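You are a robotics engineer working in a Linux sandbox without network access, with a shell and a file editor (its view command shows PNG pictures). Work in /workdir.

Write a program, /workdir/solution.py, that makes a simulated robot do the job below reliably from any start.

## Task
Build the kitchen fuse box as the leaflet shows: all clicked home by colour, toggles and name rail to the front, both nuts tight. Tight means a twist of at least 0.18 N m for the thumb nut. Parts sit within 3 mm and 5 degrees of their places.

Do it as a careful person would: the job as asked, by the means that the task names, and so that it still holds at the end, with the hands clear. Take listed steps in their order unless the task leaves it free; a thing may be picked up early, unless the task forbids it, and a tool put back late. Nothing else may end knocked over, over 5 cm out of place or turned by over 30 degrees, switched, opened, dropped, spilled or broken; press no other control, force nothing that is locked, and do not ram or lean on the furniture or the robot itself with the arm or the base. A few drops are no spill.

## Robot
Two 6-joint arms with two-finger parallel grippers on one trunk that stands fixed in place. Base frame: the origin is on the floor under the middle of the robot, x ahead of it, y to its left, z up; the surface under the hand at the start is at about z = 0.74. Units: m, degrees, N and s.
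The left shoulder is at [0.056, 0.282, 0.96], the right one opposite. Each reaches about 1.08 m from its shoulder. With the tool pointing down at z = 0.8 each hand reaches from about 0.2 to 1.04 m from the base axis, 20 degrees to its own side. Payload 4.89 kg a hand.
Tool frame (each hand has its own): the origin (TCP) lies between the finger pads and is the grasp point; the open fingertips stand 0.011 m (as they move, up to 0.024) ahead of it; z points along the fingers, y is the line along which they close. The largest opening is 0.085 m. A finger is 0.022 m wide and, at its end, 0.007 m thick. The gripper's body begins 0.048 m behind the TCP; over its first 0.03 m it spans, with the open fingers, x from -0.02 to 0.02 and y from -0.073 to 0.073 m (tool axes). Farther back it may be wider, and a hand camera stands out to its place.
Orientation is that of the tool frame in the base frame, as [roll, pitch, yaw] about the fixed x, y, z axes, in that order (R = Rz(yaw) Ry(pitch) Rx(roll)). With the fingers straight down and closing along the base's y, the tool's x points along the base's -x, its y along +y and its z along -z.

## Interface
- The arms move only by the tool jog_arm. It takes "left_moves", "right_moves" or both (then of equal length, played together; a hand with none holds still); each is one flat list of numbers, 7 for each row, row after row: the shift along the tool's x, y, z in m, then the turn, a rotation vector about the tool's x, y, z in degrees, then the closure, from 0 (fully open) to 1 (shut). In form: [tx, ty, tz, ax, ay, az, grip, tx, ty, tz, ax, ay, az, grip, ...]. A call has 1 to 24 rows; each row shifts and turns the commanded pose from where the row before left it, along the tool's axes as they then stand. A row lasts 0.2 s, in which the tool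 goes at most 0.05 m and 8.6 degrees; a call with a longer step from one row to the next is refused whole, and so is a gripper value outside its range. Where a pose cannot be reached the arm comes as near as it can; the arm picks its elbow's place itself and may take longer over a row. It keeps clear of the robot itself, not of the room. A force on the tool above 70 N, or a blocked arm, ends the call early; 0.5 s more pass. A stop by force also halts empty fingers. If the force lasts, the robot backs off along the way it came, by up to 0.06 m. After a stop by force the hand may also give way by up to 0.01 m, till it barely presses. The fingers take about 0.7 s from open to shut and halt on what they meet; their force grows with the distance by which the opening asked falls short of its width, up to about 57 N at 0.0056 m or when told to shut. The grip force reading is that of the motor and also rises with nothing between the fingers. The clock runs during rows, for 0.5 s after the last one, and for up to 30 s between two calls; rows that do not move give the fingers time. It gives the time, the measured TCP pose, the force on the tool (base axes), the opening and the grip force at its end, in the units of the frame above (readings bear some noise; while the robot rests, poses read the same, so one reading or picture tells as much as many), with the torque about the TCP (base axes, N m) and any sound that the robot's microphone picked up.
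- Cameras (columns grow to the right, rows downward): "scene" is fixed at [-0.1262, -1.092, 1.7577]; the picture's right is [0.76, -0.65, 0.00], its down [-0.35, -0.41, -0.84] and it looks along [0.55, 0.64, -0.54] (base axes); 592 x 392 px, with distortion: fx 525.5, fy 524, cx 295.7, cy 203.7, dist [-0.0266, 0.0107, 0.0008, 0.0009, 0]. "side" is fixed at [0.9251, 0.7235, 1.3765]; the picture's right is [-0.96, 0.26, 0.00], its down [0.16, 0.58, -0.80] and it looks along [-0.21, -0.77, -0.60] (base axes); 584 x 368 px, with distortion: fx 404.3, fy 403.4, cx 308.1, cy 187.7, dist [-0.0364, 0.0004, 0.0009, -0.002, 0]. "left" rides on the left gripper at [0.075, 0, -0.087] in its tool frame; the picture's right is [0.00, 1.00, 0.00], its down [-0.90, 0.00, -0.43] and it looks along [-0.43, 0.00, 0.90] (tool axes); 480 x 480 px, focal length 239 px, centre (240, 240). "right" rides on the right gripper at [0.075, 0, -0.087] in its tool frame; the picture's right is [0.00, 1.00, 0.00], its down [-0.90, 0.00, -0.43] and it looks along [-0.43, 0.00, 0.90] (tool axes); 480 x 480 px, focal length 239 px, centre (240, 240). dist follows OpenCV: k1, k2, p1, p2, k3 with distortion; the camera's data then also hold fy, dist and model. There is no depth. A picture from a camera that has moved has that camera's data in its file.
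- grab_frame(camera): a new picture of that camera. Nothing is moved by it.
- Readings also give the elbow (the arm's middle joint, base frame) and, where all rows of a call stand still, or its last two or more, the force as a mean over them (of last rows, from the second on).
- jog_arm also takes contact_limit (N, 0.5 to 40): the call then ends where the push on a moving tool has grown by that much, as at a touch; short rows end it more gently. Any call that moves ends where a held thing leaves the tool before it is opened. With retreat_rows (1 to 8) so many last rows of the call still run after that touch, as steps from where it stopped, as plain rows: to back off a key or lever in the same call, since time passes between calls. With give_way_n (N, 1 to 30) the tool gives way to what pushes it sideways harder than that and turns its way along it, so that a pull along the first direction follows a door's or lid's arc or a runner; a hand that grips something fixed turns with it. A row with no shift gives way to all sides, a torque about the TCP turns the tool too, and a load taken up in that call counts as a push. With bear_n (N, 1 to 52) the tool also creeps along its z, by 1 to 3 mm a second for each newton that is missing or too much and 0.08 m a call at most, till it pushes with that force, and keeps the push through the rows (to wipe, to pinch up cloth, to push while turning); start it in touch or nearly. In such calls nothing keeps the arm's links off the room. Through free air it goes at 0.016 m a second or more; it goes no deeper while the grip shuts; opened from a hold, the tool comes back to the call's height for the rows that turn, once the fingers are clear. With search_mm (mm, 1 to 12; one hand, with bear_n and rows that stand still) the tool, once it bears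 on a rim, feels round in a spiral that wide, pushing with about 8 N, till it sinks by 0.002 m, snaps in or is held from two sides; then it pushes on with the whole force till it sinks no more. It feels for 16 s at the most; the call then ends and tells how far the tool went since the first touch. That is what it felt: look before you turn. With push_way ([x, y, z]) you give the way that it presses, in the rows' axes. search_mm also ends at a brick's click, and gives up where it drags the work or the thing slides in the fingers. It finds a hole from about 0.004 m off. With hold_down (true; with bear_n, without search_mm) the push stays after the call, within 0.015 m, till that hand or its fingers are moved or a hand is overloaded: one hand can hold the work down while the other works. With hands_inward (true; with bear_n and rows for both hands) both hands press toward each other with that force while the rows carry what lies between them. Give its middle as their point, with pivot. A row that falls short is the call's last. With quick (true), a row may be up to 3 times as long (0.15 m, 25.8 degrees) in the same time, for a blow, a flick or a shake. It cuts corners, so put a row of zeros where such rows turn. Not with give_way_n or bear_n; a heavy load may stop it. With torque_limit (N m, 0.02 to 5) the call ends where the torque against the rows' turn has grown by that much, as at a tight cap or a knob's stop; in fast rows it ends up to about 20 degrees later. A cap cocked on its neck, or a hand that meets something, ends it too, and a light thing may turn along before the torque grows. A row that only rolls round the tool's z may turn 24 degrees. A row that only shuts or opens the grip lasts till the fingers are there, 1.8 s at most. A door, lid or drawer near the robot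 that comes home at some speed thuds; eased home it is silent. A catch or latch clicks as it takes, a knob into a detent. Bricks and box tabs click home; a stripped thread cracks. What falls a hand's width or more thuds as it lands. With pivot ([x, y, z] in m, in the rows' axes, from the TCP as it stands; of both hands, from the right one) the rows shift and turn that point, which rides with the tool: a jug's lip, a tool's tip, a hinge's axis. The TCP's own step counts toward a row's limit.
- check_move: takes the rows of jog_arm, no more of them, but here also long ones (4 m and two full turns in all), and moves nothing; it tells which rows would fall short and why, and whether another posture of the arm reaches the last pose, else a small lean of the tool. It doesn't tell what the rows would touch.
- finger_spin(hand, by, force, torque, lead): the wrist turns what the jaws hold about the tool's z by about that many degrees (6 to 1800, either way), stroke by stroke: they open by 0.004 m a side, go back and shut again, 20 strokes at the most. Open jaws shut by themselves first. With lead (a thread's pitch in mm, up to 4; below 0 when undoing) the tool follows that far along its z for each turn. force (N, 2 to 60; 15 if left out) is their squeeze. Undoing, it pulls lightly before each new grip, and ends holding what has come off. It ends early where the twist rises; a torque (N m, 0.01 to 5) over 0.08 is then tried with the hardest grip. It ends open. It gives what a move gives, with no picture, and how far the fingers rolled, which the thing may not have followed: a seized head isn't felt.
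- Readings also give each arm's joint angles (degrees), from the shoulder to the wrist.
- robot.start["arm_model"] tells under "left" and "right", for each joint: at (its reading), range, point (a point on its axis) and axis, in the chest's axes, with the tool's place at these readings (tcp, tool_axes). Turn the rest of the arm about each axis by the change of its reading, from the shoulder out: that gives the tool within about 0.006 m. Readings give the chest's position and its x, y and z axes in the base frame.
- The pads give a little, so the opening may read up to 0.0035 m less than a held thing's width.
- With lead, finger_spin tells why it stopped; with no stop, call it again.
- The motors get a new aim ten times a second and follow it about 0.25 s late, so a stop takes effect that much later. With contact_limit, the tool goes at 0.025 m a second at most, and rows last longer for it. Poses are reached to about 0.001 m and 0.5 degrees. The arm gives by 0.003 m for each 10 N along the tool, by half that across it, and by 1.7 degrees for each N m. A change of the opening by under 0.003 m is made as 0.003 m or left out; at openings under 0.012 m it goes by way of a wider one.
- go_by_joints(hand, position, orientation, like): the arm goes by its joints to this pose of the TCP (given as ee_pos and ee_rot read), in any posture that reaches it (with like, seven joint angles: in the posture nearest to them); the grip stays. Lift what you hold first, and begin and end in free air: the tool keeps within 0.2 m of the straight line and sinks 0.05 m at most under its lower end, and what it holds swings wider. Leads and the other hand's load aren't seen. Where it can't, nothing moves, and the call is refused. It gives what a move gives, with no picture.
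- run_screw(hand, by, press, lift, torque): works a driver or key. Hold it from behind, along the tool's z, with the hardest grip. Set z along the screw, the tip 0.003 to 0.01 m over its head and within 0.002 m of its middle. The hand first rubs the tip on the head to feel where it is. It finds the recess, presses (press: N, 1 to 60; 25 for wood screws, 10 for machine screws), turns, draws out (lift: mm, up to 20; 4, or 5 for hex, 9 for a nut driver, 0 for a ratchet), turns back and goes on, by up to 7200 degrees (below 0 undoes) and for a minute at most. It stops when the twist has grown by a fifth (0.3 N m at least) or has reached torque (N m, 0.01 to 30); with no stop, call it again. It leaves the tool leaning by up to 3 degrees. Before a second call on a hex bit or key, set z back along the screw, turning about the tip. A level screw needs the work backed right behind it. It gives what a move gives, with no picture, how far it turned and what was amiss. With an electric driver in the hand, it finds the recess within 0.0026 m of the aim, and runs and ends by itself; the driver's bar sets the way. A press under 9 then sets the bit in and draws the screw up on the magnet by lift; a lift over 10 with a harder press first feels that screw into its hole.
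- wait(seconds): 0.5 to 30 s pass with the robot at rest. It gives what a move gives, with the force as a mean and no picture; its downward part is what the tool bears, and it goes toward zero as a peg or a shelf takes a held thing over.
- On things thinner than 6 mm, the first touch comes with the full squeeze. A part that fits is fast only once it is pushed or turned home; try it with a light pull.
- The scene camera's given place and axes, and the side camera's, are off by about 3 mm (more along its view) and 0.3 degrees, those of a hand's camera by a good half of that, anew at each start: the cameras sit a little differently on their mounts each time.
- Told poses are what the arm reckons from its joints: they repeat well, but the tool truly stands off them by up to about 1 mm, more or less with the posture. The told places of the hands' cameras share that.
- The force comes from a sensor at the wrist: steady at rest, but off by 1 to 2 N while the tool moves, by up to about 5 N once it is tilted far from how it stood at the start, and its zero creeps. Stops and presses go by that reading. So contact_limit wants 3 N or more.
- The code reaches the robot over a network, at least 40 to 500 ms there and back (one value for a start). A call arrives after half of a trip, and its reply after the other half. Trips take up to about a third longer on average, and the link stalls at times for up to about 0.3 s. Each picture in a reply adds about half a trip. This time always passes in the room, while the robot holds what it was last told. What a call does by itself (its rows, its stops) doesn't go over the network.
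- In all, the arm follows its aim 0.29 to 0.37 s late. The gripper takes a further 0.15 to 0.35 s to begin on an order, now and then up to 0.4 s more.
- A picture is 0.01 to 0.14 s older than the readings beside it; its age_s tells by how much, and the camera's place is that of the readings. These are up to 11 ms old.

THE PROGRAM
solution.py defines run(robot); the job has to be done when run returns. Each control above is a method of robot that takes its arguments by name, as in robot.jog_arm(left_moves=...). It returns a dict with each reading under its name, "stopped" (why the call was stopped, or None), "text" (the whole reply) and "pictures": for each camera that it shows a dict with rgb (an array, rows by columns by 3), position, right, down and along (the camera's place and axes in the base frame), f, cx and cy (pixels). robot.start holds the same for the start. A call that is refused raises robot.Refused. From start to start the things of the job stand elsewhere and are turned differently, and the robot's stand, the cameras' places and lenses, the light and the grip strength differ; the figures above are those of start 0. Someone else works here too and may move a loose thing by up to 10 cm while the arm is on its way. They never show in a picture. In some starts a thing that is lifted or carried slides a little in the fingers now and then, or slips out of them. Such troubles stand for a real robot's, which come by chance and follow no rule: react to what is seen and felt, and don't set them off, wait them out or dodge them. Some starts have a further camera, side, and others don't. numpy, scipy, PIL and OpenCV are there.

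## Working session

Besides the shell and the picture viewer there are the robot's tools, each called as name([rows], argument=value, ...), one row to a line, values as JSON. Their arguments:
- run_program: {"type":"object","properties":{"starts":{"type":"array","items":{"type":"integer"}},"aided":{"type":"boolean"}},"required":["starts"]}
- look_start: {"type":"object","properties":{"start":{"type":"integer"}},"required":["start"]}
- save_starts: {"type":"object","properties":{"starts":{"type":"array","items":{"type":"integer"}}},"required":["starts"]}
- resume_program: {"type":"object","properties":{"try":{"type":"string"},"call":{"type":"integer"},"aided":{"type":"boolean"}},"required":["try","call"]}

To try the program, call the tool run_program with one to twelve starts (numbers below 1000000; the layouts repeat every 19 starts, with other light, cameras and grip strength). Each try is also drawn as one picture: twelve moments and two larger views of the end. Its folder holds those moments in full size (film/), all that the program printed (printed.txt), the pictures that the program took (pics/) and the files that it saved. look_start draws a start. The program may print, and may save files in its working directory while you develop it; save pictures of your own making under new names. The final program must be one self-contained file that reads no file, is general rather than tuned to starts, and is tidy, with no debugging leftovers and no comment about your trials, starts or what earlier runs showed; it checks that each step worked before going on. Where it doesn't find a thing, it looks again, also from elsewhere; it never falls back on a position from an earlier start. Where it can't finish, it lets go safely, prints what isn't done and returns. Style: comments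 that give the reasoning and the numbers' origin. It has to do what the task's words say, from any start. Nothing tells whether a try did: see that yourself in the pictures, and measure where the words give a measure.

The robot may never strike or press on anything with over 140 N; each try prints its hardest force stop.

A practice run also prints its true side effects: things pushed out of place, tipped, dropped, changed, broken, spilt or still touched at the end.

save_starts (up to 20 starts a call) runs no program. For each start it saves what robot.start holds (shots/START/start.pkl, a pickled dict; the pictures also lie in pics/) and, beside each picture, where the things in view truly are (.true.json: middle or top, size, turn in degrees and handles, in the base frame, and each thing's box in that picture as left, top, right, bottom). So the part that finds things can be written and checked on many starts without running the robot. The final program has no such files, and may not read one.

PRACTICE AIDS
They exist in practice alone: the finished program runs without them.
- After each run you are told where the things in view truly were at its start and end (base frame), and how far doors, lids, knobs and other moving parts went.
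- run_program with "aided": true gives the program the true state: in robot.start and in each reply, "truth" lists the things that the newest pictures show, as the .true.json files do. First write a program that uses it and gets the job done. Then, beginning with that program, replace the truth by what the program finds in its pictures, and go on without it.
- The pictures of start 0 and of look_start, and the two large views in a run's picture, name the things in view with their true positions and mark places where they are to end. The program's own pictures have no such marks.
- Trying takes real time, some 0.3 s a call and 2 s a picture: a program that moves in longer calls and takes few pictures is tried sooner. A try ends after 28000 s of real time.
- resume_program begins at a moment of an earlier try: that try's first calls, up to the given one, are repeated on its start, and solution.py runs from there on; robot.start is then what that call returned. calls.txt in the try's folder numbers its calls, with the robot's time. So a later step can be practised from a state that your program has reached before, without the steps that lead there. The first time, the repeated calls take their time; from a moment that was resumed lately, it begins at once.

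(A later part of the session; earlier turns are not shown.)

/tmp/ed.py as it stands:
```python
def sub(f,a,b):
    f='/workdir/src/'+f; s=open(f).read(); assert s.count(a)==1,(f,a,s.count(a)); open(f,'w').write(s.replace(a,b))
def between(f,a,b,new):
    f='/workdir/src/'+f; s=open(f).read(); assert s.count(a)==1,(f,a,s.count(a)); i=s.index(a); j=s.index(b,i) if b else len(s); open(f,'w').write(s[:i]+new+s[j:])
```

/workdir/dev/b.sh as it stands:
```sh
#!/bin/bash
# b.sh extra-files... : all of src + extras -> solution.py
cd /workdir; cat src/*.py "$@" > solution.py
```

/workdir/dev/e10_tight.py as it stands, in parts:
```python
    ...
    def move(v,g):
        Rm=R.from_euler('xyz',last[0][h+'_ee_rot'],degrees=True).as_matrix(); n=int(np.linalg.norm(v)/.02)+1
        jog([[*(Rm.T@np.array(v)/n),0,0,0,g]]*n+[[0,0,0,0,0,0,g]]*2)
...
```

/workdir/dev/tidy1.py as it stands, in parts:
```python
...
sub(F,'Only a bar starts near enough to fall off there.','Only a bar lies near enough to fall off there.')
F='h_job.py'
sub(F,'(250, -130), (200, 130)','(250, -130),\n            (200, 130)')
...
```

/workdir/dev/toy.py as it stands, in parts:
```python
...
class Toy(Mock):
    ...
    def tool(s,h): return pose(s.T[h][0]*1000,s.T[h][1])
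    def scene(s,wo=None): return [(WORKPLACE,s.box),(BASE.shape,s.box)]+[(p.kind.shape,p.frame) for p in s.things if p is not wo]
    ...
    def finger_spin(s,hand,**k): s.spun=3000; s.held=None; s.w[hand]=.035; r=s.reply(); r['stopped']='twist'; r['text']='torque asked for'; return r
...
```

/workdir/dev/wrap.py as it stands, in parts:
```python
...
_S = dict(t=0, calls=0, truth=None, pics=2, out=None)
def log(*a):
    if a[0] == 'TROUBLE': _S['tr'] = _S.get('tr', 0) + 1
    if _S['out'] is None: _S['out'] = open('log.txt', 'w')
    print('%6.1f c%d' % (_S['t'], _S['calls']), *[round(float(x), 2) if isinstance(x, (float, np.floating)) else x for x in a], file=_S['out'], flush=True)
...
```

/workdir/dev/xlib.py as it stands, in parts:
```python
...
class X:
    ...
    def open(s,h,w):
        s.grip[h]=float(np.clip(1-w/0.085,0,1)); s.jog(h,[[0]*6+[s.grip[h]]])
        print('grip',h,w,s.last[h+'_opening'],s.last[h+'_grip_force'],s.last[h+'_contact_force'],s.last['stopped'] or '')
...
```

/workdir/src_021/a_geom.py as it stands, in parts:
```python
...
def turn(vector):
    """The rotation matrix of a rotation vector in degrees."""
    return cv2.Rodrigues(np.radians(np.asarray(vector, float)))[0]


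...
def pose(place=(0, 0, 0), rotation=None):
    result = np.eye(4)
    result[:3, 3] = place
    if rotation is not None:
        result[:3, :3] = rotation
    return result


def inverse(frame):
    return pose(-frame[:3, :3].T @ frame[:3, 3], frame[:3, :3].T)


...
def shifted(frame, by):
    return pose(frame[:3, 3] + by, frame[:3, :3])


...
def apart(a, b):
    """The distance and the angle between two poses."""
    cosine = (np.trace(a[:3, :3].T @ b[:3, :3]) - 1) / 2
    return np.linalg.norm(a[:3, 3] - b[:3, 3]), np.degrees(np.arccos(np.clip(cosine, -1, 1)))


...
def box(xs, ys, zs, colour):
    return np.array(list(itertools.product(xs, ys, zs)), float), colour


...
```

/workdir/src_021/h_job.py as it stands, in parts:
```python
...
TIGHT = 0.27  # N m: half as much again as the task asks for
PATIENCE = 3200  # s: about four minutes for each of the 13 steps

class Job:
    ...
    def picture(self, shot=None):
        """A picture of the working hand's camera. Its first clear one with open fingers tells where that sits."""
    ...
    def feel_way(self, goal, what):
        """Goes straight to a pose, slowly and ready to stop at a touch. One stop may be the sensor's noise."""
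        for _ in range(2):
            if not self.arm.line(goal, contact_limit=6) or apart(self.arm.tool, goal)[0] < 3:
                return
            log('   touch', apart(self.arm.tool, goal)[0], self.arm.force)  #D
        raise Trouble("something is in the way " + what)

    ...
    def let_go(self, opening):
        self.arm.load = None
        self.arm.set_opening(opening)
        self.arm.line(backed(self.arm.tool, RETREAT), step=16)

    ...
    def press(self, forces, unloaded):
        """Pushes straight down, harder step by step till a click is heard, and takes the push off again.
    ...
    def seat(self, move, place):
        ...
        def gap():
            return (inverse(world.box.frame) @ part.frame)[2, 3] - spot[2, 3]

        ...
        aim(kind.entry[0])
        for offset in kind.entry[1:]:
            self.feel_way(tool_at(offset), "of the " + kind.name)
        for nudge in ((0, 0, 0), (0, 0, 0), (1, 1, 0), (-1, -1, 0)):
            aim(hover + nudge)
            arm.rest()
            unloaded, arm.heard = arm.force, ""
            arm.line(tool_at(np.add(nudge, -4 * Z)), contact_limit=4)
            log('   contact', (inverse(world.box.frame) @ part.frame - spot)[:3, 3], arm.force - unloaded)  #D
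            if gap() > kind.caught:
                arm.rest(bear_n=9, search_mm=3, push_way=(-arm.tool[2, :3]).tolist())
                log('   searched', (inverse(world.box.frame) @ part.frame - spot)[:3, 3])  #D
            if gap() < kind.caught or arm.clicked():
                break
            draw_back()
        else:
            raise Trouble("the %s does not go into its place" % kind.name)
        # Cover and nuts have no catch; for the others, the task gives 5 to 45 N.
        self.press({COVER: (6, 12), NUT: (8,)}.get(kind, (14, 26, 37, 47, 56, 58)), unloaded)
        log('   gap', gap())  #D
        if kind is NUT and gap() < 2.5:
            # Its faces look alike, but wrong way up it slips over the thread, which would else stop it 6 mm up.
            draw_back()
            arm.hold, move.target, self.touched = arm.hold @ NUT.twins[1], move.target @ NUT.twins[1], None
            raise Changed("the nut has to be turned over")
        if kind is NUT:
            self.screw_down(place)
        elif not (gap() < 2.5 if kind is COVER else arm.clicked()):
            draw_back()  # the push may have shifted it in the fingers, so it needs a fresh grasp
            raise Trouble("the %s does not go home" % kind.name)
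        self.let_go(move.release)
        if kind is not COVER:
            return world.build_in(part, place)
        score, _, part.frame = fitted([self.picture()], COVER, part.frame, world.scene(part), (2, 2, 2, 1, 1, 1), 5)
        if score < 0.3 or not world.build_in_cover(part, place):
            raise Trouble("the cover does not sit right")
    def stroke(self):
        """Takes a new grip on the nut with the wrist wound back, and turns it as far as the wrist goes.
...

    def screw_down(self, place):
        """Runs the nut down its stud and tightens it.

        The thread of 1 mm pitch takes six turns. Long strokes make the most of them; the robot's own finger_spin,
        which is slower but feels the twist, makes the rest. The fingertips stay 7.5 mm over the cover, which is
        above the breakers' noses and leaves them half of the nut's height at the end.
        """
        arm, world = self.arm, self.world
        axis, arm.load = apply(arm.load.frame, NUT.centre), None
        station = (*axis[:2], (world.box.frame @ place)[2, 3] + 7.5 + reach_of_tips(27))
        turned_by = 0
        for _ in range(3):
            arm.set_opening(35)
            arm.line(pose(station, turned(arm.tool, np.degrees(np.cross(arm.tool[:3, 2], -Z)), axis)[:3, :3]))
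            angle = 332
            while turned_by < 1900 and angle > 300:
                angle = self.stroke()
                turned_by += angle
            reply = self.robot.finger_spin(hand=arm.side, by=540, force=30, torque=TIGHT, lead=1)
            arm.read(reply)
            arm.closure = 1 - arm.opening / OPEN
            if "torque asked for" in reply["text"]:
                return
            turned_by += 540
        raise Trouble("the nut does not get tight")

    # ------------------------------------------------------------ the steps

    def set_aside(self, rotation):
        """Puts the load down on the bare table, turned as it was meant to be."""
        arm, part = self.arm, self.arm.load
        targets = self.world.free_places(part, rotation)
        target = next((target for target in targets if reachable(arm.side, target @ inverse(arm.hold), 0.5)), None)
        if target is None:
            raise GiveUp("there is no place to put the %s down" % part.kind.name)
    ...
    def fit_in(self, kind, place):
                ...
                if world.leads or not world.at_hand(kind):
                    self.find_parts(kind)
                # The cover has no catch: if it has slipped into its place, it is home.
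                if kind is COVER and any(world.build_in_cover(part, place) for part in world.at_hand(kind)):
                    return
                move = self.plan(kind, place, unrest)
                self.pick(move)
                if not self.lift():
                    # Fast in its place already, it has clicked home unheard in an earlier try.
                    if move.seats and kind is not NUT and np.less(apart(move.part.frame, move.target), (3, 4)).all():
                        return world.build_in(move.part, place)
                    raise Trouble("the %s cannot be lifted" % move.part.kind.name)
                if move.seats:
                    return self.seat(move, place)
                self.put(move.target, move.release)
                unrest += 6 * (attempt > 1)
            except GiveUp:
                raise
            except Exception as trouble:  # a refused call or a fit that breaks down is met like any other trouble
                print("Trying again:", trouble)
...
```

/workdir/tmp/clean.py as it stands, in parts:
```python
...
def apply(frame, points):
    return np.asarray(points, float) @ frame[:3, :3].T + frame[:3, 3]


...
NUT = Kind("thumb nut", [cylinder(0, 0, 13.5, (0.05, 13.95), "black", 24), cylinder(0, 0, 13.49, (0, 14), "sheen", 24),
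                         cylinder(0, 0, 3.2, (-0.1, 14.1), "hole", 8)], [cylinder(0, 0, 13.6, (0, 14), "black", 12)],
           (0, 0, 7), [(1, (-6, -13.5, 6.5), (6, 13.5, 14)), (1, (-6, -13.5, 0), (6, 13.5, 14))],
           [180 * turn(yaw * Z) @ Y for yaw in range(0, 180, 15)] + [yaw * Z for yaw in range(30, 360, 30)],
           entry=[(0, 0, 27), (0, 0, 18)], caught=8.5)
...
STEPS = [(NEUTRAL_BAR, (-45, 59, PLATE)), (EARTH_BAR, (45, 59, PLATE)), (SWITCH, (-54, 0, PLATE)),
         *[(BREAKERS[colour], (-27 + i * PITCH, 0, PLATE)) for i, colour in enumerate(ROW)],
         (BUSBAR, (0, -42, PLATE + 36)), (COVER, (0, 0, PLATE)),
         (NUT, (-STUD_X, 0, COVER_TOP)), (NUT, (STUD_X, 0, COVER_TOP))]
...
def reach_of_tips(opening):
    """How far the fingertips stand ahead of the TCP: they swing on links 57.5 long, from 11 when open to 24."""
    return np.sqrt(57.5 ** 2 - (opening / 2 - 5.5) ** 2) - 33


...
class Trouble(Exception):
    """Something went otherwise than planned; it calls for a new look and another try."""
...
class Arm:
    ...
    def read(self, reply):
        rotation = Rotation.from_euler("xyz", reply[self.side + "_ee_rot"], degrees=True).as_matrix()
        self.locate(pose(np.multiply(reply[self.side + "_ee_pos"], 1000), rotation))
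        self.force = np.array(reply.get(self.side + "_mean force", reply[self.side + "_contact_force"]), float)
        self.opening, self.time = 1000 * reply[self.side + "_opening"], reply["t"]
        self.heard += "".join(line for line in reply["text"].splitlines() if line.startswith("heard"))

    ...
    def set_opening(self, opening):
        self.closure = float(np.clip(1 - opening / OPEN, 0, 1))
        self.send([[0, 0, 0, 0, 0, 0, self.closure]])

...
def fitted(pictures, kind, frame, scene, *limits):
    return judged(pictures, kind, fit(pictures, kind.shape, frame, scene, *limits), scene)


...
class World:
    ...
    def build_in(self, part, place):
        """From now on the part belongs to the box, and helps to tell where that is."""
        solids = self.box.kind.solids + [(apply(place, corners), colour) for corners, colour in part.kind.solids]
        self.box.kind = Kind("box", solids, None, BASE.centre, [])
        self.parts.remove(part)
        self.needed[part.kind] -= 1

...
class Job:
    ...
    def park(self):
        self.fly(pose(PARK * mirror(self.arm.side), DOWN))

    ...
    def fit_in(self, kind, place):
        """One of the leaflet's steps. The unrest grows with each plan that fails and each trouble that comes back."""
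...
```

```bash
cd /workdir
grep -n "^def \|^class " src/e_vision.py; sed -n '/^def fitted/,/^def fit_lying/p;/^def nudged/,/^def [a-z_]*(/p;/^def fit_held/,$p' src/e_vision.py | head -150; grep -n "RETREAT\|STANDOFF\|HOVER" src/*.py | head -4; cat dev/e8.py
```

```text
10:def tint(rgb):
16:def likeness(seen, expected):
25:def trace(scene, origin, ways):
42:def shaded(colour, normal):
47:class Picture:
115:def most_met(clearness, effects, reach):
122:def find_mount(shot):
150:def outline(picture, shape, frame, scene):
179:def evidence(picture, shape, frame, chosen, contrast, span, axes):
198:def fit(pictures, shape, frame, scene, spread, reach=5, axes=np.eye(3)):
225:def agreement(picture, kind, frame, scene):
257:def judged(pictures, kind, frame, scene):
263:def fitted(pictures, kind, frame, scene, *limits):
267:def nudged(picture, kind, frame, scene):
275:def spread_out(points, count):
285:def template(kind, stance):
307:def explained(picture, scene):
318:class Overhead:
393:def ground_under(points, scene):
401:def hangs(frame, scene):
406:def bearing_points(kind, frame, scene):
418:def rested(picture, kind, frame, scene):
432:def steady(kind, frame, scene):
440:def lookalikes(kind, frame):
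450:def best_of(sightings):
454:def levelled(kind, frame):
461:def lies_flat(kind, frame):
465:def fit_lying(pictures, kind, frame, scene, reach=5):
483:def may_lean(kind, frame, scene):
491:def overspill(picture, kind, frame, scene):
506:def fit_leaning(pictures, kind, frame, scene):
525:def fit_held(picture, kind, frame, scene):
def fitted(pictures, kind, frame, scene, *limits):
    return judged(pictures, kind, fit(pictures, kind.shape, frame, scene, *limits), scene)


def nudged(picture, kind, frame, scene):
def nudged(picture, kind, frame, scene):
    """A pose shifted to suit one picture, by the millimetre or two by which views from different postures disagree."""
    """A pose shifted to suit one picture, by the millimetre or two by which views from different postures disagree."""
    return fitted([picture], kind, frame, scene, (1.5, 1.5, 0.7, 0.1, 0.1, 0.3), 5)
    return fitted([picture], kind, frame, scene, (1.5, 1.5, 0.7, 0.1, 0.1, 0.3), 5)




CELL, LEVEL, WAYS = 2.5, 5.0, 12  # the template search's steps: mm across, mm up, and edge directions per half turn
CELL, LEVEL, WAYS = 2.5, 5.0, 12  # the template search's steps: mm across, mm up, and edge directions per half turn




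def spread_out(points, count):
def spread_out(points, count):
    """The indices of that many points, each as far as can be from those before it."""
    chosen, distance = [], np.full(len(points), np.inf)
    for _ in range(count):
        chosen.append(distance.argmax())
        distance = np.minimum(distance, np.linalg.norm(points - points[chosen[-1]], axis=1))
    return np.array(chosen)


@functools.lru_cache(maxsize=None)
def template(kind, stance):
    """What shows of a part from straight above: 40 edge points with their headings, and 40 coloured points."""
    frame, eye = kind.stances[stance], 1e4 * Z
    scene = [(kind.plain, frame)]
    points, ways = apply(frame, kind.plain.edge_points), kind.plain.edge_ways @ frame[:3, :3].T
    sides = [trace(scene, eye, unit(points + s * np.cross(Z, ways) - eye)) for s in (-1.2, 1.2)]
    heights = [np.where(owner == 0, eye[2] - depth, -5) for depth, _, _, owner in sides]
    differ = (np.abs(sides[0][1] - sides[1][1]).max(1) > 35) | (np.minimum(*heights) < 0)
    edges = np.flatnonzero(differ & (np.abs(np.maximum(*heights) - points[:, 2]) < 3) & (np.abs(ways[:, 2]) < 0.8))
    edges = edges[spread_out(points[edges], 40)]
    grid = np.random.default_rng(0).uniform(points.min(0), points.max(0), (1200, 3)) * (1, 1, 0)
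    depth, colour, _, owner = trace(scene, eye, unit(grid - eye))
    grid, colour = (eye + unit(grid - eye) * depth[:, None])[owner == 0], colour[owner == 0]
    materials, material, counts = np.unique(colour, axis=0, return_inverse=True, return_counts=True)
    # Strong colours and small patches get more than their share, as they tell most.
    shares = np.sqrt(counts) * (0.5 + np.linalg.norm(tint(materials)[:, 1:], axis=1))
    counts = np.floor(40 * shares / shares.sum()).astype(int)
    faces = [(point, tuple(materials[i])) for i, count in enumerate(counts) if count
             for point in grid[material == i][spread_out(grid[material == i][:3 * count], count)]]
    return points[edges], np.degrees(np.arctan2(ways[edges, 1], ways[edges, 0])), faces


def explained(picture, scene):
    """Which of a picture's pixels have the colour that the known scene gives them, and which lie at its edges."""
    size = picture.free.shape[::-1]
    pixels = np.stack(np.meshgrid(*(np.arange(1, n, 3) for n in size)), -1)
    _, colour, normal, owner = trace(scene, picture.eye, picture.rays(pixels.reshape(-1, 2)))
    expected = tint(shaded(colour, normal)).reshape(*pixels.shape[:2], 3).astype(np.float32)
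    same = (likeness(tint(picture.smooth[1::3, 1::3]), expected) > 0.4) & (owner >= 0).reshape(pixels.shape[:2])
    edge = cv2.morphologyEx(expected, cv2.MORPH_GRADIENT, np.ones((3, 3))).max(2) > 0.1
    return [cv2.resize(mask.astype(np.float32), size) for mask in (same, edge)]


class Overhead:
    """A picture as seen from straight above, level by level, between two corners in x and y.

    What the known scene explains does not speak for a new part, or matches on the box would crowd out all others.
    """

    def __init__(self, picture, low, high, scene):
        self.picture, self.low = picture, np.array(low[:2])
        self.size = tuple(int(n) for n in np.subtract(high[:2], low[:2]) // CELL + 1)
        blur = max(0.5, 0.4 * CELL * picture.focal / abs(picture.eye[2] - MAT))
        masks = np.dstack([picture.free, *explained(picture, scene)])
        self.sources = tint(cv2.GaussianBlur(picture.rgb, (0, 0), blur)), masks
        self.layers, self.maps = {}, {}

    def layer(self, level):
        """At one height: the tints, what is hidden or explained, and the edges' strength and doubled direction."""
        if level not in self.layers:
            picture = self.picture
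            corner = np.array([*self.low, MAT + level * LEVEL])
            to_camera = picture.camera[:3, :3].T @ np.stack([CELL * X, CELL * Y, corner - picture.eye], 1)
            lens = np.array([[picture.focal, 0, picture.centre[0]], [0, picture.focal, picture.centre[1]], [0, 0, 1]])
            warp, flags = lens @ to_camera, cv2.INTER_LINEAR | cv2.WARP_INVERSE_MAP
            tints, masks = (cv2.warpPerspective(source, warp, self.size, flags=flags) for source in self.sources)
            columns, rows = (np.arange(n) for n in self.size)
            ahead = np.add.outer(to_camera[2, 1] * rows, to_camera[2, 0] * columns) + to_camera[2, 2] > 0
            hidden = cv2.erode(masks[..., 0] * ahead, np.ones((3, 3))) < 0.99
            dx, dy = (cv2.Sobel(tints, cv2.CV_32F, *order, scale=0.25) for order in ((1, 0), (0, 1)))
            power = dot(dx, dx) + dot(dy, dy) + 1e-6
            strength = np.minimum(np.tanh(power / 0.02), 1 - 0.65 * masks[..., 2])
            cosine, sine = (dot(dy, dy) - dot(dx, dx)) / power, -2 * dot(dx, dy) / power
            self.layers[level] = tints, hidden, 1 - 0.65 * masks[..., 1], strength, cosine, sine
        return self.layers[level]

    def map(self, level, what):
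        """From 0 to 3, how well each cell suits an edge (what: its direction's number) or a face (what: its colour)."""
        if (level, what) not in self.maps:
            tints, hidden, novelty, strength, cosine, sine = self.layer(level)
            if isinstance(what, tuple):
                suits = np.minimum(likeness(tints, tint(np.float32(what))), novelty)
            else:
                angle = 2 * np.pi * what / WAYS
                along = np.maximum(np.float32(np.cos(angle)) * cosine + np.float32(np.sin(angle)) * sine, 0)
                suits = cv2.dilate(strength * along ** 2, cv2.getStructuringElement(cv2.MORPH_CROSS, (3, 3)))
            suits = (3.49 * suits + 0.3).astype(np.uint8)
            suits[hidden] = 1
            self.maps[level, what] = np.pad(suits, 70)
        return self.maps[level, what]

    def matches(self, kind, stance, count, floor=0):
        """The poses at which a part in one stance, that high over the mat, matches best, with scores from 0 to 1."""
        points, headings, faces = template(kind, stance)
        points = np.vstack([points] + [point for point, _ in faces])
        levels = np.round((points[:, 2] + floor) / LEVEL).astype(int).tolist()
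        step = min(12, np.degrees(2.4 * CELL / np.linalg.norm(points[:, :2], axis=1).max()))
        yaws = [0] if kind.round and not stance else np.arange(0, 360, step)
        width, height = self.size
        best, best_yaw = np.zeros((height, width), np.uint8), np.zeros((height, width), np.uint8)
        for i, yaw in enumerate(yaws):
            cells = (np.round(points @ turn(yaw * Z).T / CELL).astype(int) + 70).tolist()
            ways = np.round((headings + yaw) * WAYS / 180).astype(int) % WAYS
            whats = ways.tolist() + [colour for _, colour in faces]
            total = np.zeros_like(best)
            for (x, y, _), level, what in zip(cells, levels, whats):
                total += self.map(level, what)[y:y + height, x:x + width]
            best_yaw[total > best] = i
            np.maximum(best, total, out=best)
        found = []
        for _ in range(count):
            y, x = np.unravel_index(best.argmax(), best.shape)
            frame = pose((*(self.low + CELL * np.array([x, y])), MAT + floor), turn(yaws[best_yaw[y, x]] * Z))
            found.append((best[y, x] / 3 / len(points), frame @ kind.stances[stance]))
            cv2.circle(best, (int(x), int(y)), int(0.35 * kind.shape.radius / CELL) + 3, 0, -1)
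        return found


def ground_under(points, scene):
    """The height of the highest thing under (or over) each point. Things that lean do not count: they overhang."""
    above = points.mean(0) + 1e4 * Z
    ways = unit(points - above)
    square = [(shape, frame) for shape, frame in scene if np.abs(frame[2, :3]).max() > 0.999]
    return above[2] + ways[:, 2] * trace(square, above, ways)[0]


def hangs(frame, scene):
    """Whether an upright busbar has something under its flange to hang by, as in its slotted rest."""
    return ground_under(apply(frame, BUSBAR.bulk.edge_points), scene).max() > MAT + 15
src/f_plan.py:7:STANDOFF = 60  # the hand comes in along its fingers from this far; from there the part is in the picture's middle
src/f_plan.py:8:RETREAT = 30  # and goes back at least this far when it has let go
src/f_plan.py:9:HOVER = 22  # a part is lifted and set down straight over this height
src/f_plan.py:146:    kind, grasps, seats, entry = part.kind, grasps_of(part.kind), box is not None, [HOVER * Z]

# ---- experiment: chosen steps with drops put in, nuts turned over
_RCD = [[646,-197],[685,-136],[605,-250],[705,-250],[661,-361],[844,134],[521,-296],[780,-95],[596,-113],[747,-269],[602,-145],[506,-33],[755,-150],[755,-200],[879,-266],[736,-318],[513,19],[664,-177],[818,-250]]
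# per layout: (step index, [(carry number in that step, share of the way)], 'F' = turn the nut over first)
_PLAN = {0: [(10,[]),(11,[],'F'),(12,[(0,.6)])], 2: [(10,[]),(12,[],'F'),(11,[(0,.97)])], 4: [(10,[]),(11,[(0,.25)],'F'),(12,[(0,.4)])],
         18: [(0,[]),(1,[]),(2,[(0,.2)])], 9: [(0,[]),(1,[(2,.95)]),(2,[(1,.9)])], 7: [(0,[(0,.2)]),(1,[(0,.25)]),(2,[(0,.2)])],
         3: [(2,[(0,.97)]),(3,[(0,.1)]),(4,[(0,1)]),(5,[(0,.25)]),(6,[(0,.15)]),(7,[(0,.25)]),(8,[(0,.3)])],
         12: [(2,[]),(3,[(0,.2)]),(4,[(0,.15)]),(5,[(0,.3)]),(6,[(0,.2)]),(7,[(0,.9)]),(8,[]),(9,[(0,.85)])],
         13: [(2,[(0,.25)]),(3,[(0,.3)]),(4,[(0,.25)]),(5,[(0,.1)]),(6,[(0,.35)]),(7,[]),(8,[]),(9,[(0,.25)])],
         1: [(9,[(0,.2)]),(10,[(0,.25)]),(11,[(0,.5),(1,.5)]),(12,[(0,.3),(1,.8)])],
         16: [(9,[(0,.4)]),(10,[(0,.6)]),(11,[(0,.9),(1,.3)]),(12,[(0,.7)])],
         14: [(9,[(0,.12)]),(10,[(0,.45)]),(11,[(0,.99)]),(12,[(0,.2),(1,.6)])]}
_D = dict(drops=[], n=0, only=None, screw=0)
_follow, _travel, _seat, _at_hand, _screw = Arm.follow, Arm.travel, Job.seat, World.at_hand, Job.screw_down
def _travel2(self, *a, **k):
    _D['share'] = None
    if self.load is not None:
        _D['share'] = dict(_D['drops']).get(_D['n']); _D['n'] += 1
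    try: return _travel(self, *a, **k)
    finally: _D['share'] = None
def _follow2(self, path, **o):
    if _D.get('share') is None: return _follow(self, path, **o)
    n = max(2, int(len(path) * _D['share'])); _D['share'] = None
    steps = [inverse(a) @ b for a, b in zip([self.tool] + path, path)][:n + 3]
    rows = [[*s[:3, 3], *turn_of(s), 1 if i < n - 2 else max(0, 1 - (self.width + 12) / OPEN)] for i, s in enumerate(steps)]
    log('DROP', self.load.kind.name, apply(inverse(_D['job'].world.site) @ path[min(n, len(path) - 1)] @ self.hold, self.load.kind.centre))
    self.send(rows + [[0, 0, 0, 0, 0, 0, rows[-1][6]]] * 2 + [[0, 0, 0, 0, 0, 0, 1]])
def _seat2(self, move, place):
    if move.part.kind is BUSBAR and 8 not in _S['built'] and _D['n'] > 0:
        self.set_aside(self.world.site[:3, :3] @ BUSBAR.rests[1][:3, :3]); return
    return _seat(self, move, place)
def _at_hand2(self, kind):
    parts = _at_hand(self, kind)
    return [p for p in parts if p is not _D['only']] if kind is NUT and len(parts) > 1 else parts
def _screw2(self, place):
    if _D['screw']: return _screw(self, place)
    self.arm.load = None
Arm.follow, Arm.travel, Job.seat, World.at_hand, Job.screw_down = _follow2, _travel2, _seat2, _at_hand2, _screw2
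_note = note
def note(job, picture):
    _note(job, picture)
    t = [(np.round(apply(inverse(job.world.site), np.array(t['centre']) * 1000)).tolist(), t['tilt']) for t in _S['truth'] or [] if t['name'] == 'thumb nut' and t['tilt'] > 5] if job.world.site is not None else []
    if t: log('    nuts', t)
def _build(self):
    _D['job'] = self
    c = [np.array(t['centre'][:2]) * 1000 for t in self.robot.start['truth'] if t['name'] == 'earth leakage switch']
    L = int(np.linalg.norm(np.array(_RCD) - c[0], axis=1).argmin()) if c else 0
    log('LAYOUT', L)
    for self.arm in self.arms:
        self.picture(self.robot.start["pictures"][self.arm.side])
        if self.arm is self.arms[0]: self.park()
    for i, drops, *flip in _PLAN.get(L, _PLAN[0]):
        kind, place = STEPS[i]; log('STEP', kind.name); _D.update(drops=drops, n=0, only=None, screw=bool(flip)); _S['built'] = _S.get('built', [])
        if flip:
            a, b = _at_hand(self.world, NUT); a.frame = a.frame @ NUT.twins[1]; _D['only'] = b
        self.fit_in(kind, pose(place)); self.done += 1; _S['built'] = _S['built'] + [i] * (i != 9 or 8 in _S['built'])
Job.build = _build
_LIMIT = 640
```

```bash
cd /workdir; sed -n '198,266p;525,537p' src/e_vision.py; cat dev/ed.py; grep -n "def reach_of_tips" -A6 src/c_arm.py
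```

```text
def fit(pictures, shape, frame, scene, spread, reach=5, axes=np.eye(3)):
    """Moves a shape till its edges lie on those in the pictures.

    spread: how far the given pose may be off, along and about the axes. reach: the same in pixels.
    """
    moved = np.zeros(6)
    for stage, span in enumerate((reach, 3, 2)):
        if stage < 2:
            outlines = [(picture, *outline(picture, shape, frame, scene)) for picture in pictures]
        found = [evidence(picture, shape, frame, chosen, contrast, span, axes)
                 for picture, chosen, contrast in outlines if len(chosen) >= 12]
        if not found:
            break
        place, clearness, effect, worth, shift = map(np.concatenate, zip(*found))
        expected, each = shift * (stage == 0), np.arange(len(place))  # the shift keeps parallel edges apart
        for tolerance in ((2.5, 2, 1.5, 1), (1.5, 1, 0.7), (0.7, 0.5))[stage]:
            trust = clearness / (1 + ((place - expected[:, None]) / tolerance) ** 2) ** 2
            best = trust.argmax(1)
            weights = trust[each, best] * worth
            change = np.linalg.solve(effect.T * weights @ effect + np.diag(np.power(spread, -2.0)),
                                     effect.T @ (weights * place[each, best]) - moved / np.square(spread))
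            expected = effect @ change
        moved += change
        frame = shifted(turned(frame, axes @ change[3:], apply(frame, shape.middle)), axes @ change[:3])
    return frame


def agreement(picture, kind, frame, scene):
    """How well a picture bears out a pose, from 0 to 1, and which share of the part it shows."""
    shape = kind.shape
    corners = picture.project(apply(frame, shape.corners))
    low, high = np.maximum(corners.min(0), -200), np.minimum(corners.max(0), 700)
    chosen, contrast = outline(picture, shape, frame, scene)
    if len(chosen) < 12:
        return 0.0, 0.0
    grid = np.stack(np.meshgrid(*np.linspace(low, high, 34).T), -1).reshape(-1, 2)
    depth, colour, normal, owner = trace([(kind.plain, frame)], picture.eye, picture.rays(grid))
    own = np.flatnonzero(owner == 0)
    seen = own[picture.shows(grid[own]) & (trace(scene, picture.eye, picture.rays(grid[own]))[0] > depth[own] - 1)]
    if len(seen) < 12:
        return 0.0, 0.0
    # Each material has its say, so that a toggle or a brass strip on the wrong side tells.
    tints = picture.tints(grid[seen])
    alike = likeness(tints, tint(shaded(colour[seen], normal[seen])))
    _, material, counts = np.unique(colour[seen] @ (1, 1e3, 1e6), return_inverse=True, return_counts=True)
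    colours = np.exp(np.average(np.log(0.01 + np.bincount(material, alike) / counts), weights=np.sqrt(counts)))
    if kind in BARS:  # a pose that hides the strip is caught out by brass that shows all the same
        brass = np.array(COLOURS["brass"])
        colours *= np.mean((colour[seen] == brass).all(1) | (likeness(tints, tint(brass)) < alike + 0.25)) ** 2
    pixels, normals, _ = picture.crossings(frame, shape.edge_points[chosen], shape.edge_ways[chosen])
    place, clearness = picture.steps(pixels, normals, contrast, 2)
    edges = np.average((np.minimum(1, 2 * clearness) * np.exp(-0.5 * (place / 0.8) ** 2)).max(1),
                       weights=np.clip(np.linalg.norm(contrast, axis=1) / 0.6, 0.15, 1))
    return edges * np.sqrt(colours), len(seen) / len(own)


Sighting = collections.namedtuple("Sighting", "score share frame")


def judged(pictures, kind, frame, scene):
    """A pose with its agreement in some pictures; each counts by the share of the part that it shows."""
    scores, shares = np.array([agreement(picture, kind, frame, scene) for picture in pictures]).T
    return Sighting(scores @ shares / max(shares.sum(), 1e-9), shares.mean(), frame)


def fitted(pictures, kind, frame, scene, *limits):
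    return judged(pictures, kind, fit(pictures, kind.shape, frame, scene, *limits), scene)


def fit_held(picture, kind, frame, scene):
    """Fits a part between the pads, where it can only slide down and swing. It is taken to have stayed put unless
    the picture clearly says otherwise, as one picture tells little about a move along the line of sight.
    """
    axes, stiff = picture.tool[:3, :3], np.array((1, 1, 1, 1, 0.1, 0.01) if kind.round else 1)
    result = fitted([picture], kind, frame, scene, stiff * (0.5, 0.3, 0.5, 0.6, 1.5, 0.4), 4, axes)
    pads = apply(picture.tool, 15 * Z)
    starts = [shifted(turned(frame, swing * axes[:, 1], pads), -drop * Z)
              for swing in (0, -8, 8, -18, 18) for drop in (0, 5, 11)]
    others = [fitted([picture], kind, start, scene, stiff * (1.2, 0.3, 3, 0.8, 3, 0.4), 8, axes) for start in starts]
    other = best_of(other._replace(score=other.score / (1 + apart(frame, other.frame)[1] / 30)) for other in others)
    log('   held %.2f other %.2f moved' % (result[0], other[0]), axes.T @ (result[2] - frame)[:3, 3], axes.T @ (other[2] - frame)[:3, 3], axes.T @ turn_of(other[2] @ inverse(frame)))  #D
    return other if other.score > 1.15 * result.score + 0.03 else result
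def sub(f,a,b):
    f='/workdir/src/'+f; s=open(f).read(); assert s.count(a)==1,(f,a,s.count(a)); open(f,'w').write(s.replace(a,b))
def between(f,a,b,new):
    f='/workdir/src/'+f; s=open(f).read(); assert s.count(a)==1,(f,a,s.count(a)); i=s.index(a); j=s.index(b,i) if b else len(s); open(f,'w').write(s[:i]+new+s[j:])
74:def reach_of_tips(opening):
75-    """How far the fingertips stand ahead of the TCP: they swing on links 57.5 long, from 11 when open to 24."""
76-    return np.sqrt(57.5 ** 2 - (opening / 2 - 5.5) ** 2) - 33
77-
78-
79-def hand_solids(opening):
80-    """The hand in the tool's frame, as measured in pictures of it; the fingers come first."""
```

```bash
cd /workdir; cp -r src src_021b 2>/dev/null; cd dev; cat > /tmp/ed1.py <<'E'
from ed import *
sub('h_job.py','''            log('   contact', (inverse(world.box.frame) @ part.frame - spot)[:3, 3], arm.force - unloaded)  #D
''','''            log('   contact', (inverse(world.box.frame) @ part.frame - spot)[:3, 3], arm.force - unloaded)  #D
            if kind is NUT:  # a light push leads it on to the stud, where a search would drag the box round
                self.press((5, 8, 8), unloaded)
                log('   led', (inverse(world.box.frame) @ part.frame - spot)[:3, 3])  #D
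''')
sub('h_job.py','''        if kind is NUT:
            self.screw_down(place)
        elif not (gap()''','''        if kind is NUT:
            return self.screw_down(part, place, FREE_RUN)
        if not (gap()''')
sub('h_job.py','''PATIENCE = ''','''FREE_RUN = 1900  # degrees that a nut surely turns freely: the thread of 1 mm pitch takes it 6 mm down
PATIENCE = ''')
between('h_job.py','    def screw_down(self, place):','    # ------------------------------------------------------------ the steps','''    def centre_on(self, nut, seat):
        """Brings the open fingers round a nut on its stud, exactly: off its axis they would drag the loose box round.

        The fingertips stay 7.5 mm over the cover, which is above the breakers' noses and leaves them half of the
        nut's height at the end.
        """
        arm = self.arm
        arm.set_opening(35)
        start = pose((*nut.frame[:2, 3], max(nut.frame[2, 3], seat)))
        score, _, nut.frame = fitted([self.picture()], NUT, start, self.world.scene(nut), (2, 2, 1, 0.1, 0.1, 0.01), 10)
        log('   centre', score, arm.tool[:3, :3].T @ (nut.frame - start)[:3, 3], nut.frame[2, 3] - seat)  #D
        if score < 0.2:
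            raise Trouble("the nut is not on its stud")
        upright = turn(np.degrees(np.cross(arm.tool[:3, 2], -Z))) @ arm.tool[:3, :3]
        self.feel_way(pose((*nut.frame[:2, 3], seat + 7.5 + reach_of_tips(27)), upright), "of the fingers")

    def screw_down(self, nut, place, free):
        """Runs a nut down its stud and tightens it.

        Long strokes make the degrees that are known to be free. The robot's own finger_spin, which is slower but
        feels the twist, makes the rest, and also takes over for a while where a stroke meets resistance.
        """
        arm, world = self.arm, self.world
        arm.load = None
        for _ in range(7):
            self.centre_on(nut, (world.box.frame @ place)[2, 3])
            angles = []
            while sum(angles) < free and min(angles, default=360) > 300:
                angles.append(self.stroke())
            reply = self.robot.finger_spin(hand=arm.side, by=540, force=30, torque=TIGHT, lead=1)
            arm.read(reply)
            if "torque asked for" in reply["text"]:
                self.let_go(37)
                return world.build_in(nut, place)
            free -= sum(angles) + 540
            nut.frame = shifted(nut.frame, -(sum(angles) + 540) / 360 * Z)
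        raise Trouble("the nut does not get tight")

''')
between('h_job.py','''                    # Fast in its place already''','''                    raise Trouble("the %s cannot be lifted"''','''                    # Fast at its place already, it has been screwed on or has clicked home unheard in an earlier try.
                    distance, angle = apart(move.part.frame, move.target)
                    if move.seats and kind is NUT and distance < 10:
                        return self.screw_down(move.part, place, 0)
                    if move.seats and distance < 3 and angle < 4:
                        return world.build_in(move.part, place)
''')
E
python /tmp/ed1.py 2>&1 || PYTHONPATH=$PYTHONPATH:. python /tmp/ed1.py; cd ..; grep -n "def turn\b\|def turn(" -A6 src/a_geom.py; grep -n "def turned" -A6 src/a_geom.py; grep -n "def pose" -A8 src/a_geom.py; cat dev/e11.py | head -40; sed -n 1,200p dev/toy.py | grep -n "finger_spin\|def \|nut\|NUT" | head -30
```

```text
27:def turn(vector):
28-    """The rotation matrix of a rotation vector in degrees."""
29-    return cv2.Rodrigues(np.radians(np.asarray(vector, float)))[0]
30-
31-
32-def turn_of(rotation):
33-    """The rotation vector, in degrees, of a rotation matrix."""
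57:def turned(frame, vector, about):
58-    """The frame turned by a rotation vector (world axes) about a point."""
59-    rotation = turn(vector)
60-    return pose(about + rotation @ (frame[:3, 3] - about), rotation @ frame[:3, :3])
61-
62-
63-def apart(a, b):
37:def pose(place=(0, 0, 0), rotation=None):
38-    result = np.eye(4)
39-    result[:3, 3] = place
40-    if rotation is not None:
41-        result[:3, :3] = rotation
42-    return result
43-
44-
45-def inverse(frame):

# ---- experiment: chosen steps, with the part let go just over its place
_RCD = [[646,-197],[685,-136],[605,-250],[705,-250],[661,-361],[844,134],[521,-296],[780,-95],[596,-113],[747,-269],[602,-145],[506,-33],[755,-150],[755,-200],[879,-266],[736,-318],[513,19],[664,-177],[818,-250]]
_A = ([0,1,2,3,4], [0,1,2,3,4])
_PLAN = {0: _A, 1: _A, 8: _A, 10: _A,
         2: (range(2,10), [2,5,8,9]), 3: (range(2,10), [2,4,8,9]), 12: (range(2,10), [3,7,8,9]), 13: (range(2,10), [2,6,8,9]), 15: (range(2,10), [2,3,8,9]),
         6: (range(2,12), [9,10,11]), 11: (range(2,12), [9,10,11]), 16: (range(2,12), [8,10,11])}
_D = dict(drop=False, rng=None)
_seat = Job.seat
def _seat2(self, move, place):
    if not _D['drop']: return _seat(self, move, place)
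    _D['drop'] = False
    arm, world, kind, rng = self.arm, self.world, move.part.kind, _D['rng']
    spot = min([place @ t for t in kind.twins], key=lambda s: apart(world.box.frame @ s, move.target)[1])
    at = lambda o: world.box.frame @ shifted(spot, o) @ inverse(arm.hold)
    self.travel(at(kind.entry[0]))
    off = kind.entry[-1] + (rng.uniform(0, 3) if len(kind.entry) > 2 else rng.uniform(-5, 5), rng.uniform(-8, 8), 0)
    if len(kind.entry) > 2:
        off[2] += 2; off[1] -= rng.choice([0, 0, 25])
    if kind is COVER: off = np.array([rng.uniform(-4, 4), rng.uniform(-4, 4), rng.uniform(60, 85)])
    if kind is BUSBAR: off[1] = rng.uniform(-8, 2); off[2] += 5
    goal = at(off); goal = turned(goal, world.box.frame[:3, 0] * rng.uniform(-5, 5), goal[:3, 3])
    arm.line(goal, contact_limit=5)
    log('DROP', kind.name, off, (inverse(world.box.frame) @ move.part.frame - spot)[:3, 3])
    c = max(0, 1 - (arm.width + 9) / OPEN)
    arm.send([[0, 0, 0, 0, 0, 0, c]] * 3 + [[0, 0, -14, 0, 0, 0, c]] * 2 + [[0, 0, 0, 0, 0, 0, 1]])
    raise Trouble('drop failed')
def _screw2(self, place): self.arm.load = None
Job.seat, Job.screw_down = _seat2, _screw2
def _build(self):
    c = [np.array(t['centre'][:2]) * 1000 for t in self.robot.start['truth'] if t['name'] == 'earth leakage switch']
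    L = int(np.linalg.norm(np.array(_RCD) - c[0], axis=1).argmin()) if c else 0
    log('LAYOUT', L); _D['rng'] = np.random.default_rng(100 + L)
    for self.arm in self.arms:
        self.picture(self.robot.start["pictures"][self.arm.side])
        if self.arm is self.arms[0]: self.park()
    steps, drops = _PLAN.get(L, _A); _S['built'] = []
    for i in steps:
        kind, place = STEPS[i]; log('STEP', kind.name); _D['drop'] = i in drops
        self.fit_in(kind, pose(place)); self.done += 1; _S['built'] = _S['built'] + [i]
6:    def __init__(s,L,seed,rate):
10:    def tool(s,h): return pose(s.T[h][0]*1000,s.T[h][1])
11:    def scene(s,wo=None): return [(WORKPLACE,s.box),(BASE.shape,s.box)]+[(p.kind.shape,p.frame) for p in s.things if p is not wo]
12:    def shot(s,h):
19:    def grab_frame(s,camera): s.t+=.4; return dict(pictures={camera:s.shot(camera)})
20:    def seat_of(s,p):
24:    def floor(s,p):
26:        if f is not None: return p.frame[2,3]-f[2,3]-(max(0,7.9-s.spun/360) if p.kind is NUT else 0 if p.kind is COVER or getattr(p,'home',0) else 1.2)
28:    def fall(s,p):
35:    def jog_arm(s,**k):
46:                    if part.kind is NUT and s.seat_of(part) is not None and not r[:5].any():
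51:                        if 'contact_limit' not in k and s.seat_of(part) is not None and part.kind not in (NUT,COVER): part.home=1; heard='heard: snap'; gap=min(0,s.floor(part))
60:                elif part.kind is not NUT and s.seat_of(part) is not None: part.frame=shifted(part.frame,-s.floor(part)*Z)
61:                elif part.kind is NUT and s.seat_of(part) is not None: part.frame=shifted(part.frame,-s.floor(part)*Z)
72:                            if part.kind is not NUT: hold=turned(hold,np.degrees(np.cross(ax,Y)),15*Z)
73:                            s.held=(part,hold); want=np.ptp(q[:,1])/1000*(ax[1]>.995 or part.kind is NUT) or G['JOB'].width/1000
74:                            if part.kind is NUT and s.seat_of(part) is None: s.spun=0
81:    def finger_spin(s,hand,**k): s.spun=3000; s.held=None; s.w[hand]=.035; r=s.reply(); r['stopped']='twist'; r['text']='torque asked for'; return r
90:    def pick2(self,m): G['JOB']=m; pick(self,m)
```

```bash
cd /workdir; cat > dev/e12.py <<'E'

# ---- experiment: cover and nuts, with faults put in
_RCD = [[646,-197],[685,-136],[605,-250],[705,-250],[661,-361],[844,134],[521,-296],[780,-95],[596,-113],[747,-269],[602,-145],[506,-33],[755,-150],[755,-200],[879,-266],[736,-318],[513,19],[664,-177],[818,-250]]
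_D = dict(fault='', strokes=0)
_screw, _stroke, _centre = Job.screw_down, Job.stroke, Job.centre_on
def _true(job, nut):
    c = [np.array(t['centre']) * 1000 for t in _S['truth'] or [] if t['name'] == 'thumb nut']
    mid = apply(nut.frame, NUT.centre)
    if c: log('    true-est', job.arm.tool[:3, :3].T @ (min(c, key=lambda c: np.linalg.norm(c - mid)) - mid), 'tool-est', job.arm.tool[:3, :3].T @ (job.arm.tool[:3, 3] - mid))
def _screw2(self, nut, place, free):
    log('  SCREW', _D['fault'], free); _D['strokes'] = 0; _D['nut'] = nut
    if _D['fault'] == 'x': nut.frame = shifted(nut.frame, self.arm.tool[:3, 0] * 3.5 + 1.5 * Z)
    if _D['fault'] == 'X': nut.frame = shifted(nut.frame, self.arm.tool[:3, 0] * -4 - 2 * Z)
    _screw(self, nut, place, free)
    p = self.picture(); seat = (self.world.box.frame @ place)[2, 3]
    log('  END', [np.round(np.array(t['centre']) * 1000, 1) for t in _S['truth'] or [] if t['name'] in ('thumb nut', 'fuse box base')])
def _stroke2(self):
    _D['strokes'] += 1
    if _D['strokes'] == 4 and _D['fault'] == 't': _D['fault'] = ''; raise Trouble('injected')
    if _D['strokes'] == 3 and _D['fault'] == 's': return 20
    return _stroke(self)
def _centre2(self, nut, seat):
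    _centre(self, nut, seat); _true(self, nut)
Job.screw_down, Job.stroke, Job.centre_on = _screw2, _stroke2, _centre2
def _build(self):
    c = [np.array(t['centre'][:2]) * 1000 for t in self.robot.start['truth'] if t['name'] == 'earth leakage switch']
    L = int(np.linalg.norm(np.array(_RCD) - c[0], axis=1).argmin()) if c else 0
    log('LAYOUT', L)
    for self.arm in self.arms:
        self.picture(self.robot.start["pictures"][self.arm.side])
        if self.arm is self.arms[0]: self.park()
    _S['built'] = []
    for i, fault in zip((10, 11, 12), [' xs', ' t ', ' sX', '  t', ' X ', '  x'][L % 6]):
        kind, place = STEPS[i]; log('STEP', kind.name); _D['fault'] = fault
        self.fit_in(kind, pose(place)); self.done += 1; _S['built'] = _S['built'] + [i]
Job.build = _build
_LIMIT = 620
E
sed -n 82,110p dev/toy.py; export OMP_NUM_THREADS=1 OPENBLAS_NUM_THREADS=1; cd dev; timeout 500 python toy.py 2 1 0 10,11,12 2>&1 | grep -Ev "review|carry|pic " | tail -32 | cut -c1-160
```

```text
Shape2=Shape(FURNITURE[:2]); SKIN=functools.lru_cache(None)(lambda k:skin(k.solids+[box((900,950),(0,1),(0,1),'black')],1.5))
if __name__=='__main__':
    L,seed,rate=int(sys.argv[1]),int(sys.argv[2]),float(sys.argv[3]); toy=Toy(L,seed,rate)
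    G['log']=lambda *a: print('%5.0f'%toy.t,*a,flush=True) if not a[0].startswith(('   press','   box','   held','   carry','   shut','   contact','   tighten','   put','   regrip')) else None
    if len(sys.argv)>4:
        G['STEPS']=[STEPS[i] for i in eval(sys.argv[4])]; G['log']=lambda *a: print('%5.0f'%toy.t,*a,flush=True)
    G['note']=lambda *a:None; G['find_mount']=lambda shot:CAMERA.copy()
    pick=Job.pick
    def pick2(self,m): G['JOB']=m; pick(self,m)
    Job.pick=pick2; t0=time.process_time()
    G['run'](toy); print('END t',toy.t,'cpu',time.process_time()-t0-toy.cpu)
  108    stroke 331.8 [0. 0. 0.] [0. 0. 0.] 
  112    regrip 27.000352983583255 [0. 0. 0.] [0. 0. 0.] -166.07331592129978
  116    stroke 331.8 [0. 0. 0.] [0. 0. 0.] 
  118 STEP thumb nut
  118  plan thumb nut right seat (0, 0) cost 30 tests 2/528 room 6.0 6.0 zone 0 lean 0 0 w 27.0 43 37 tip [0.  0.  6.5]
  125    shut 26.774951253825986 [0. 0. 0.]
  137    box 0.96 0.55 [-0.1  0.  -0.1] [ 0. -0.  0.]
  137    held 0.93 other 0.93 moved [-0.1  0.   0. ] [-0.2 -0.   0.2] [ 0.2 -0.  -0. ]
  138    box 0.94 0.47 [-0.1  0.  -0. ] [0. 0. 0.]
  138    held 0.94 other 0.94 moved [-0. -0.  0.] [-0.2 -0.   0.3] [ 0.1 -0.  -0. ]
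  141    contact [ 0.  -0.1  7.8] [0. 0. 0.]
  142    press 5 [0. 0. 5.] [0. 0. 0.] 
  143    press 8 [0. 0. 8.] [0. 0. 0.] 
  144    press 8 [0. 0. 8.] [0. 0. 0.] 
  145    led [ 0.  -0.1  7.8]
  146    press 8 [0.  0.  8.1] [0. 0. 0.] 
  147    gap 7.77712039060475
  149    centre 0.9186020158098799 [0. 0. 0.] 7.751176590618343
  154    regrip 26.847858207745293 [0. 0. 0.] [0. 0. 0.] -166.0266710030925
  158    stroke 331.8 [0. 0. 0.] [0. 0. 0.] 
  163    regrip 26.78363969380156 [0. 0. 0.] [0. 0. 0.] -165.9266710030925
  166    stroke 331.8 [0. 0. 0.] [0. 0. 0.] 
  171    regrip 26.884752210252383 [0. 0. 0.] [0. 0. 0.] -166.0266710030925
  174    stroke 331.8 [0. 0. 0.] [0. 0. 0.] 
  179    regrip 26.95090208257993 [0. 0. 0.] [0. 0. 0.] -166.0266710030925
  183    stroke 331.8 [0. 0. 0.] [0. 0. 0.] 
  187    regrip 26.995458150449785 [0. 0. 0.] [0. 0. 0.] -166.0266710030925
  191    stroke 331.8 [0. 0. 0.] [0. 0. 0.] 
  195    regrip 27.016303353256987 [0. 0. 0.] [0. 0. 0.] -165.9266710030925
  199    stroke 331.8 [0. 0. 0.] [0. 0. 0.] 
The fuse box is built.
END t 205.90576511398524 cpu 11.564824729999998
```

```bash
cd /workdir; dev/b.sh dev/wrap.py dev/e12.py; python -c "import ast;ast.parse(open('solution.py').read())"
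```

```text
(no output)
```

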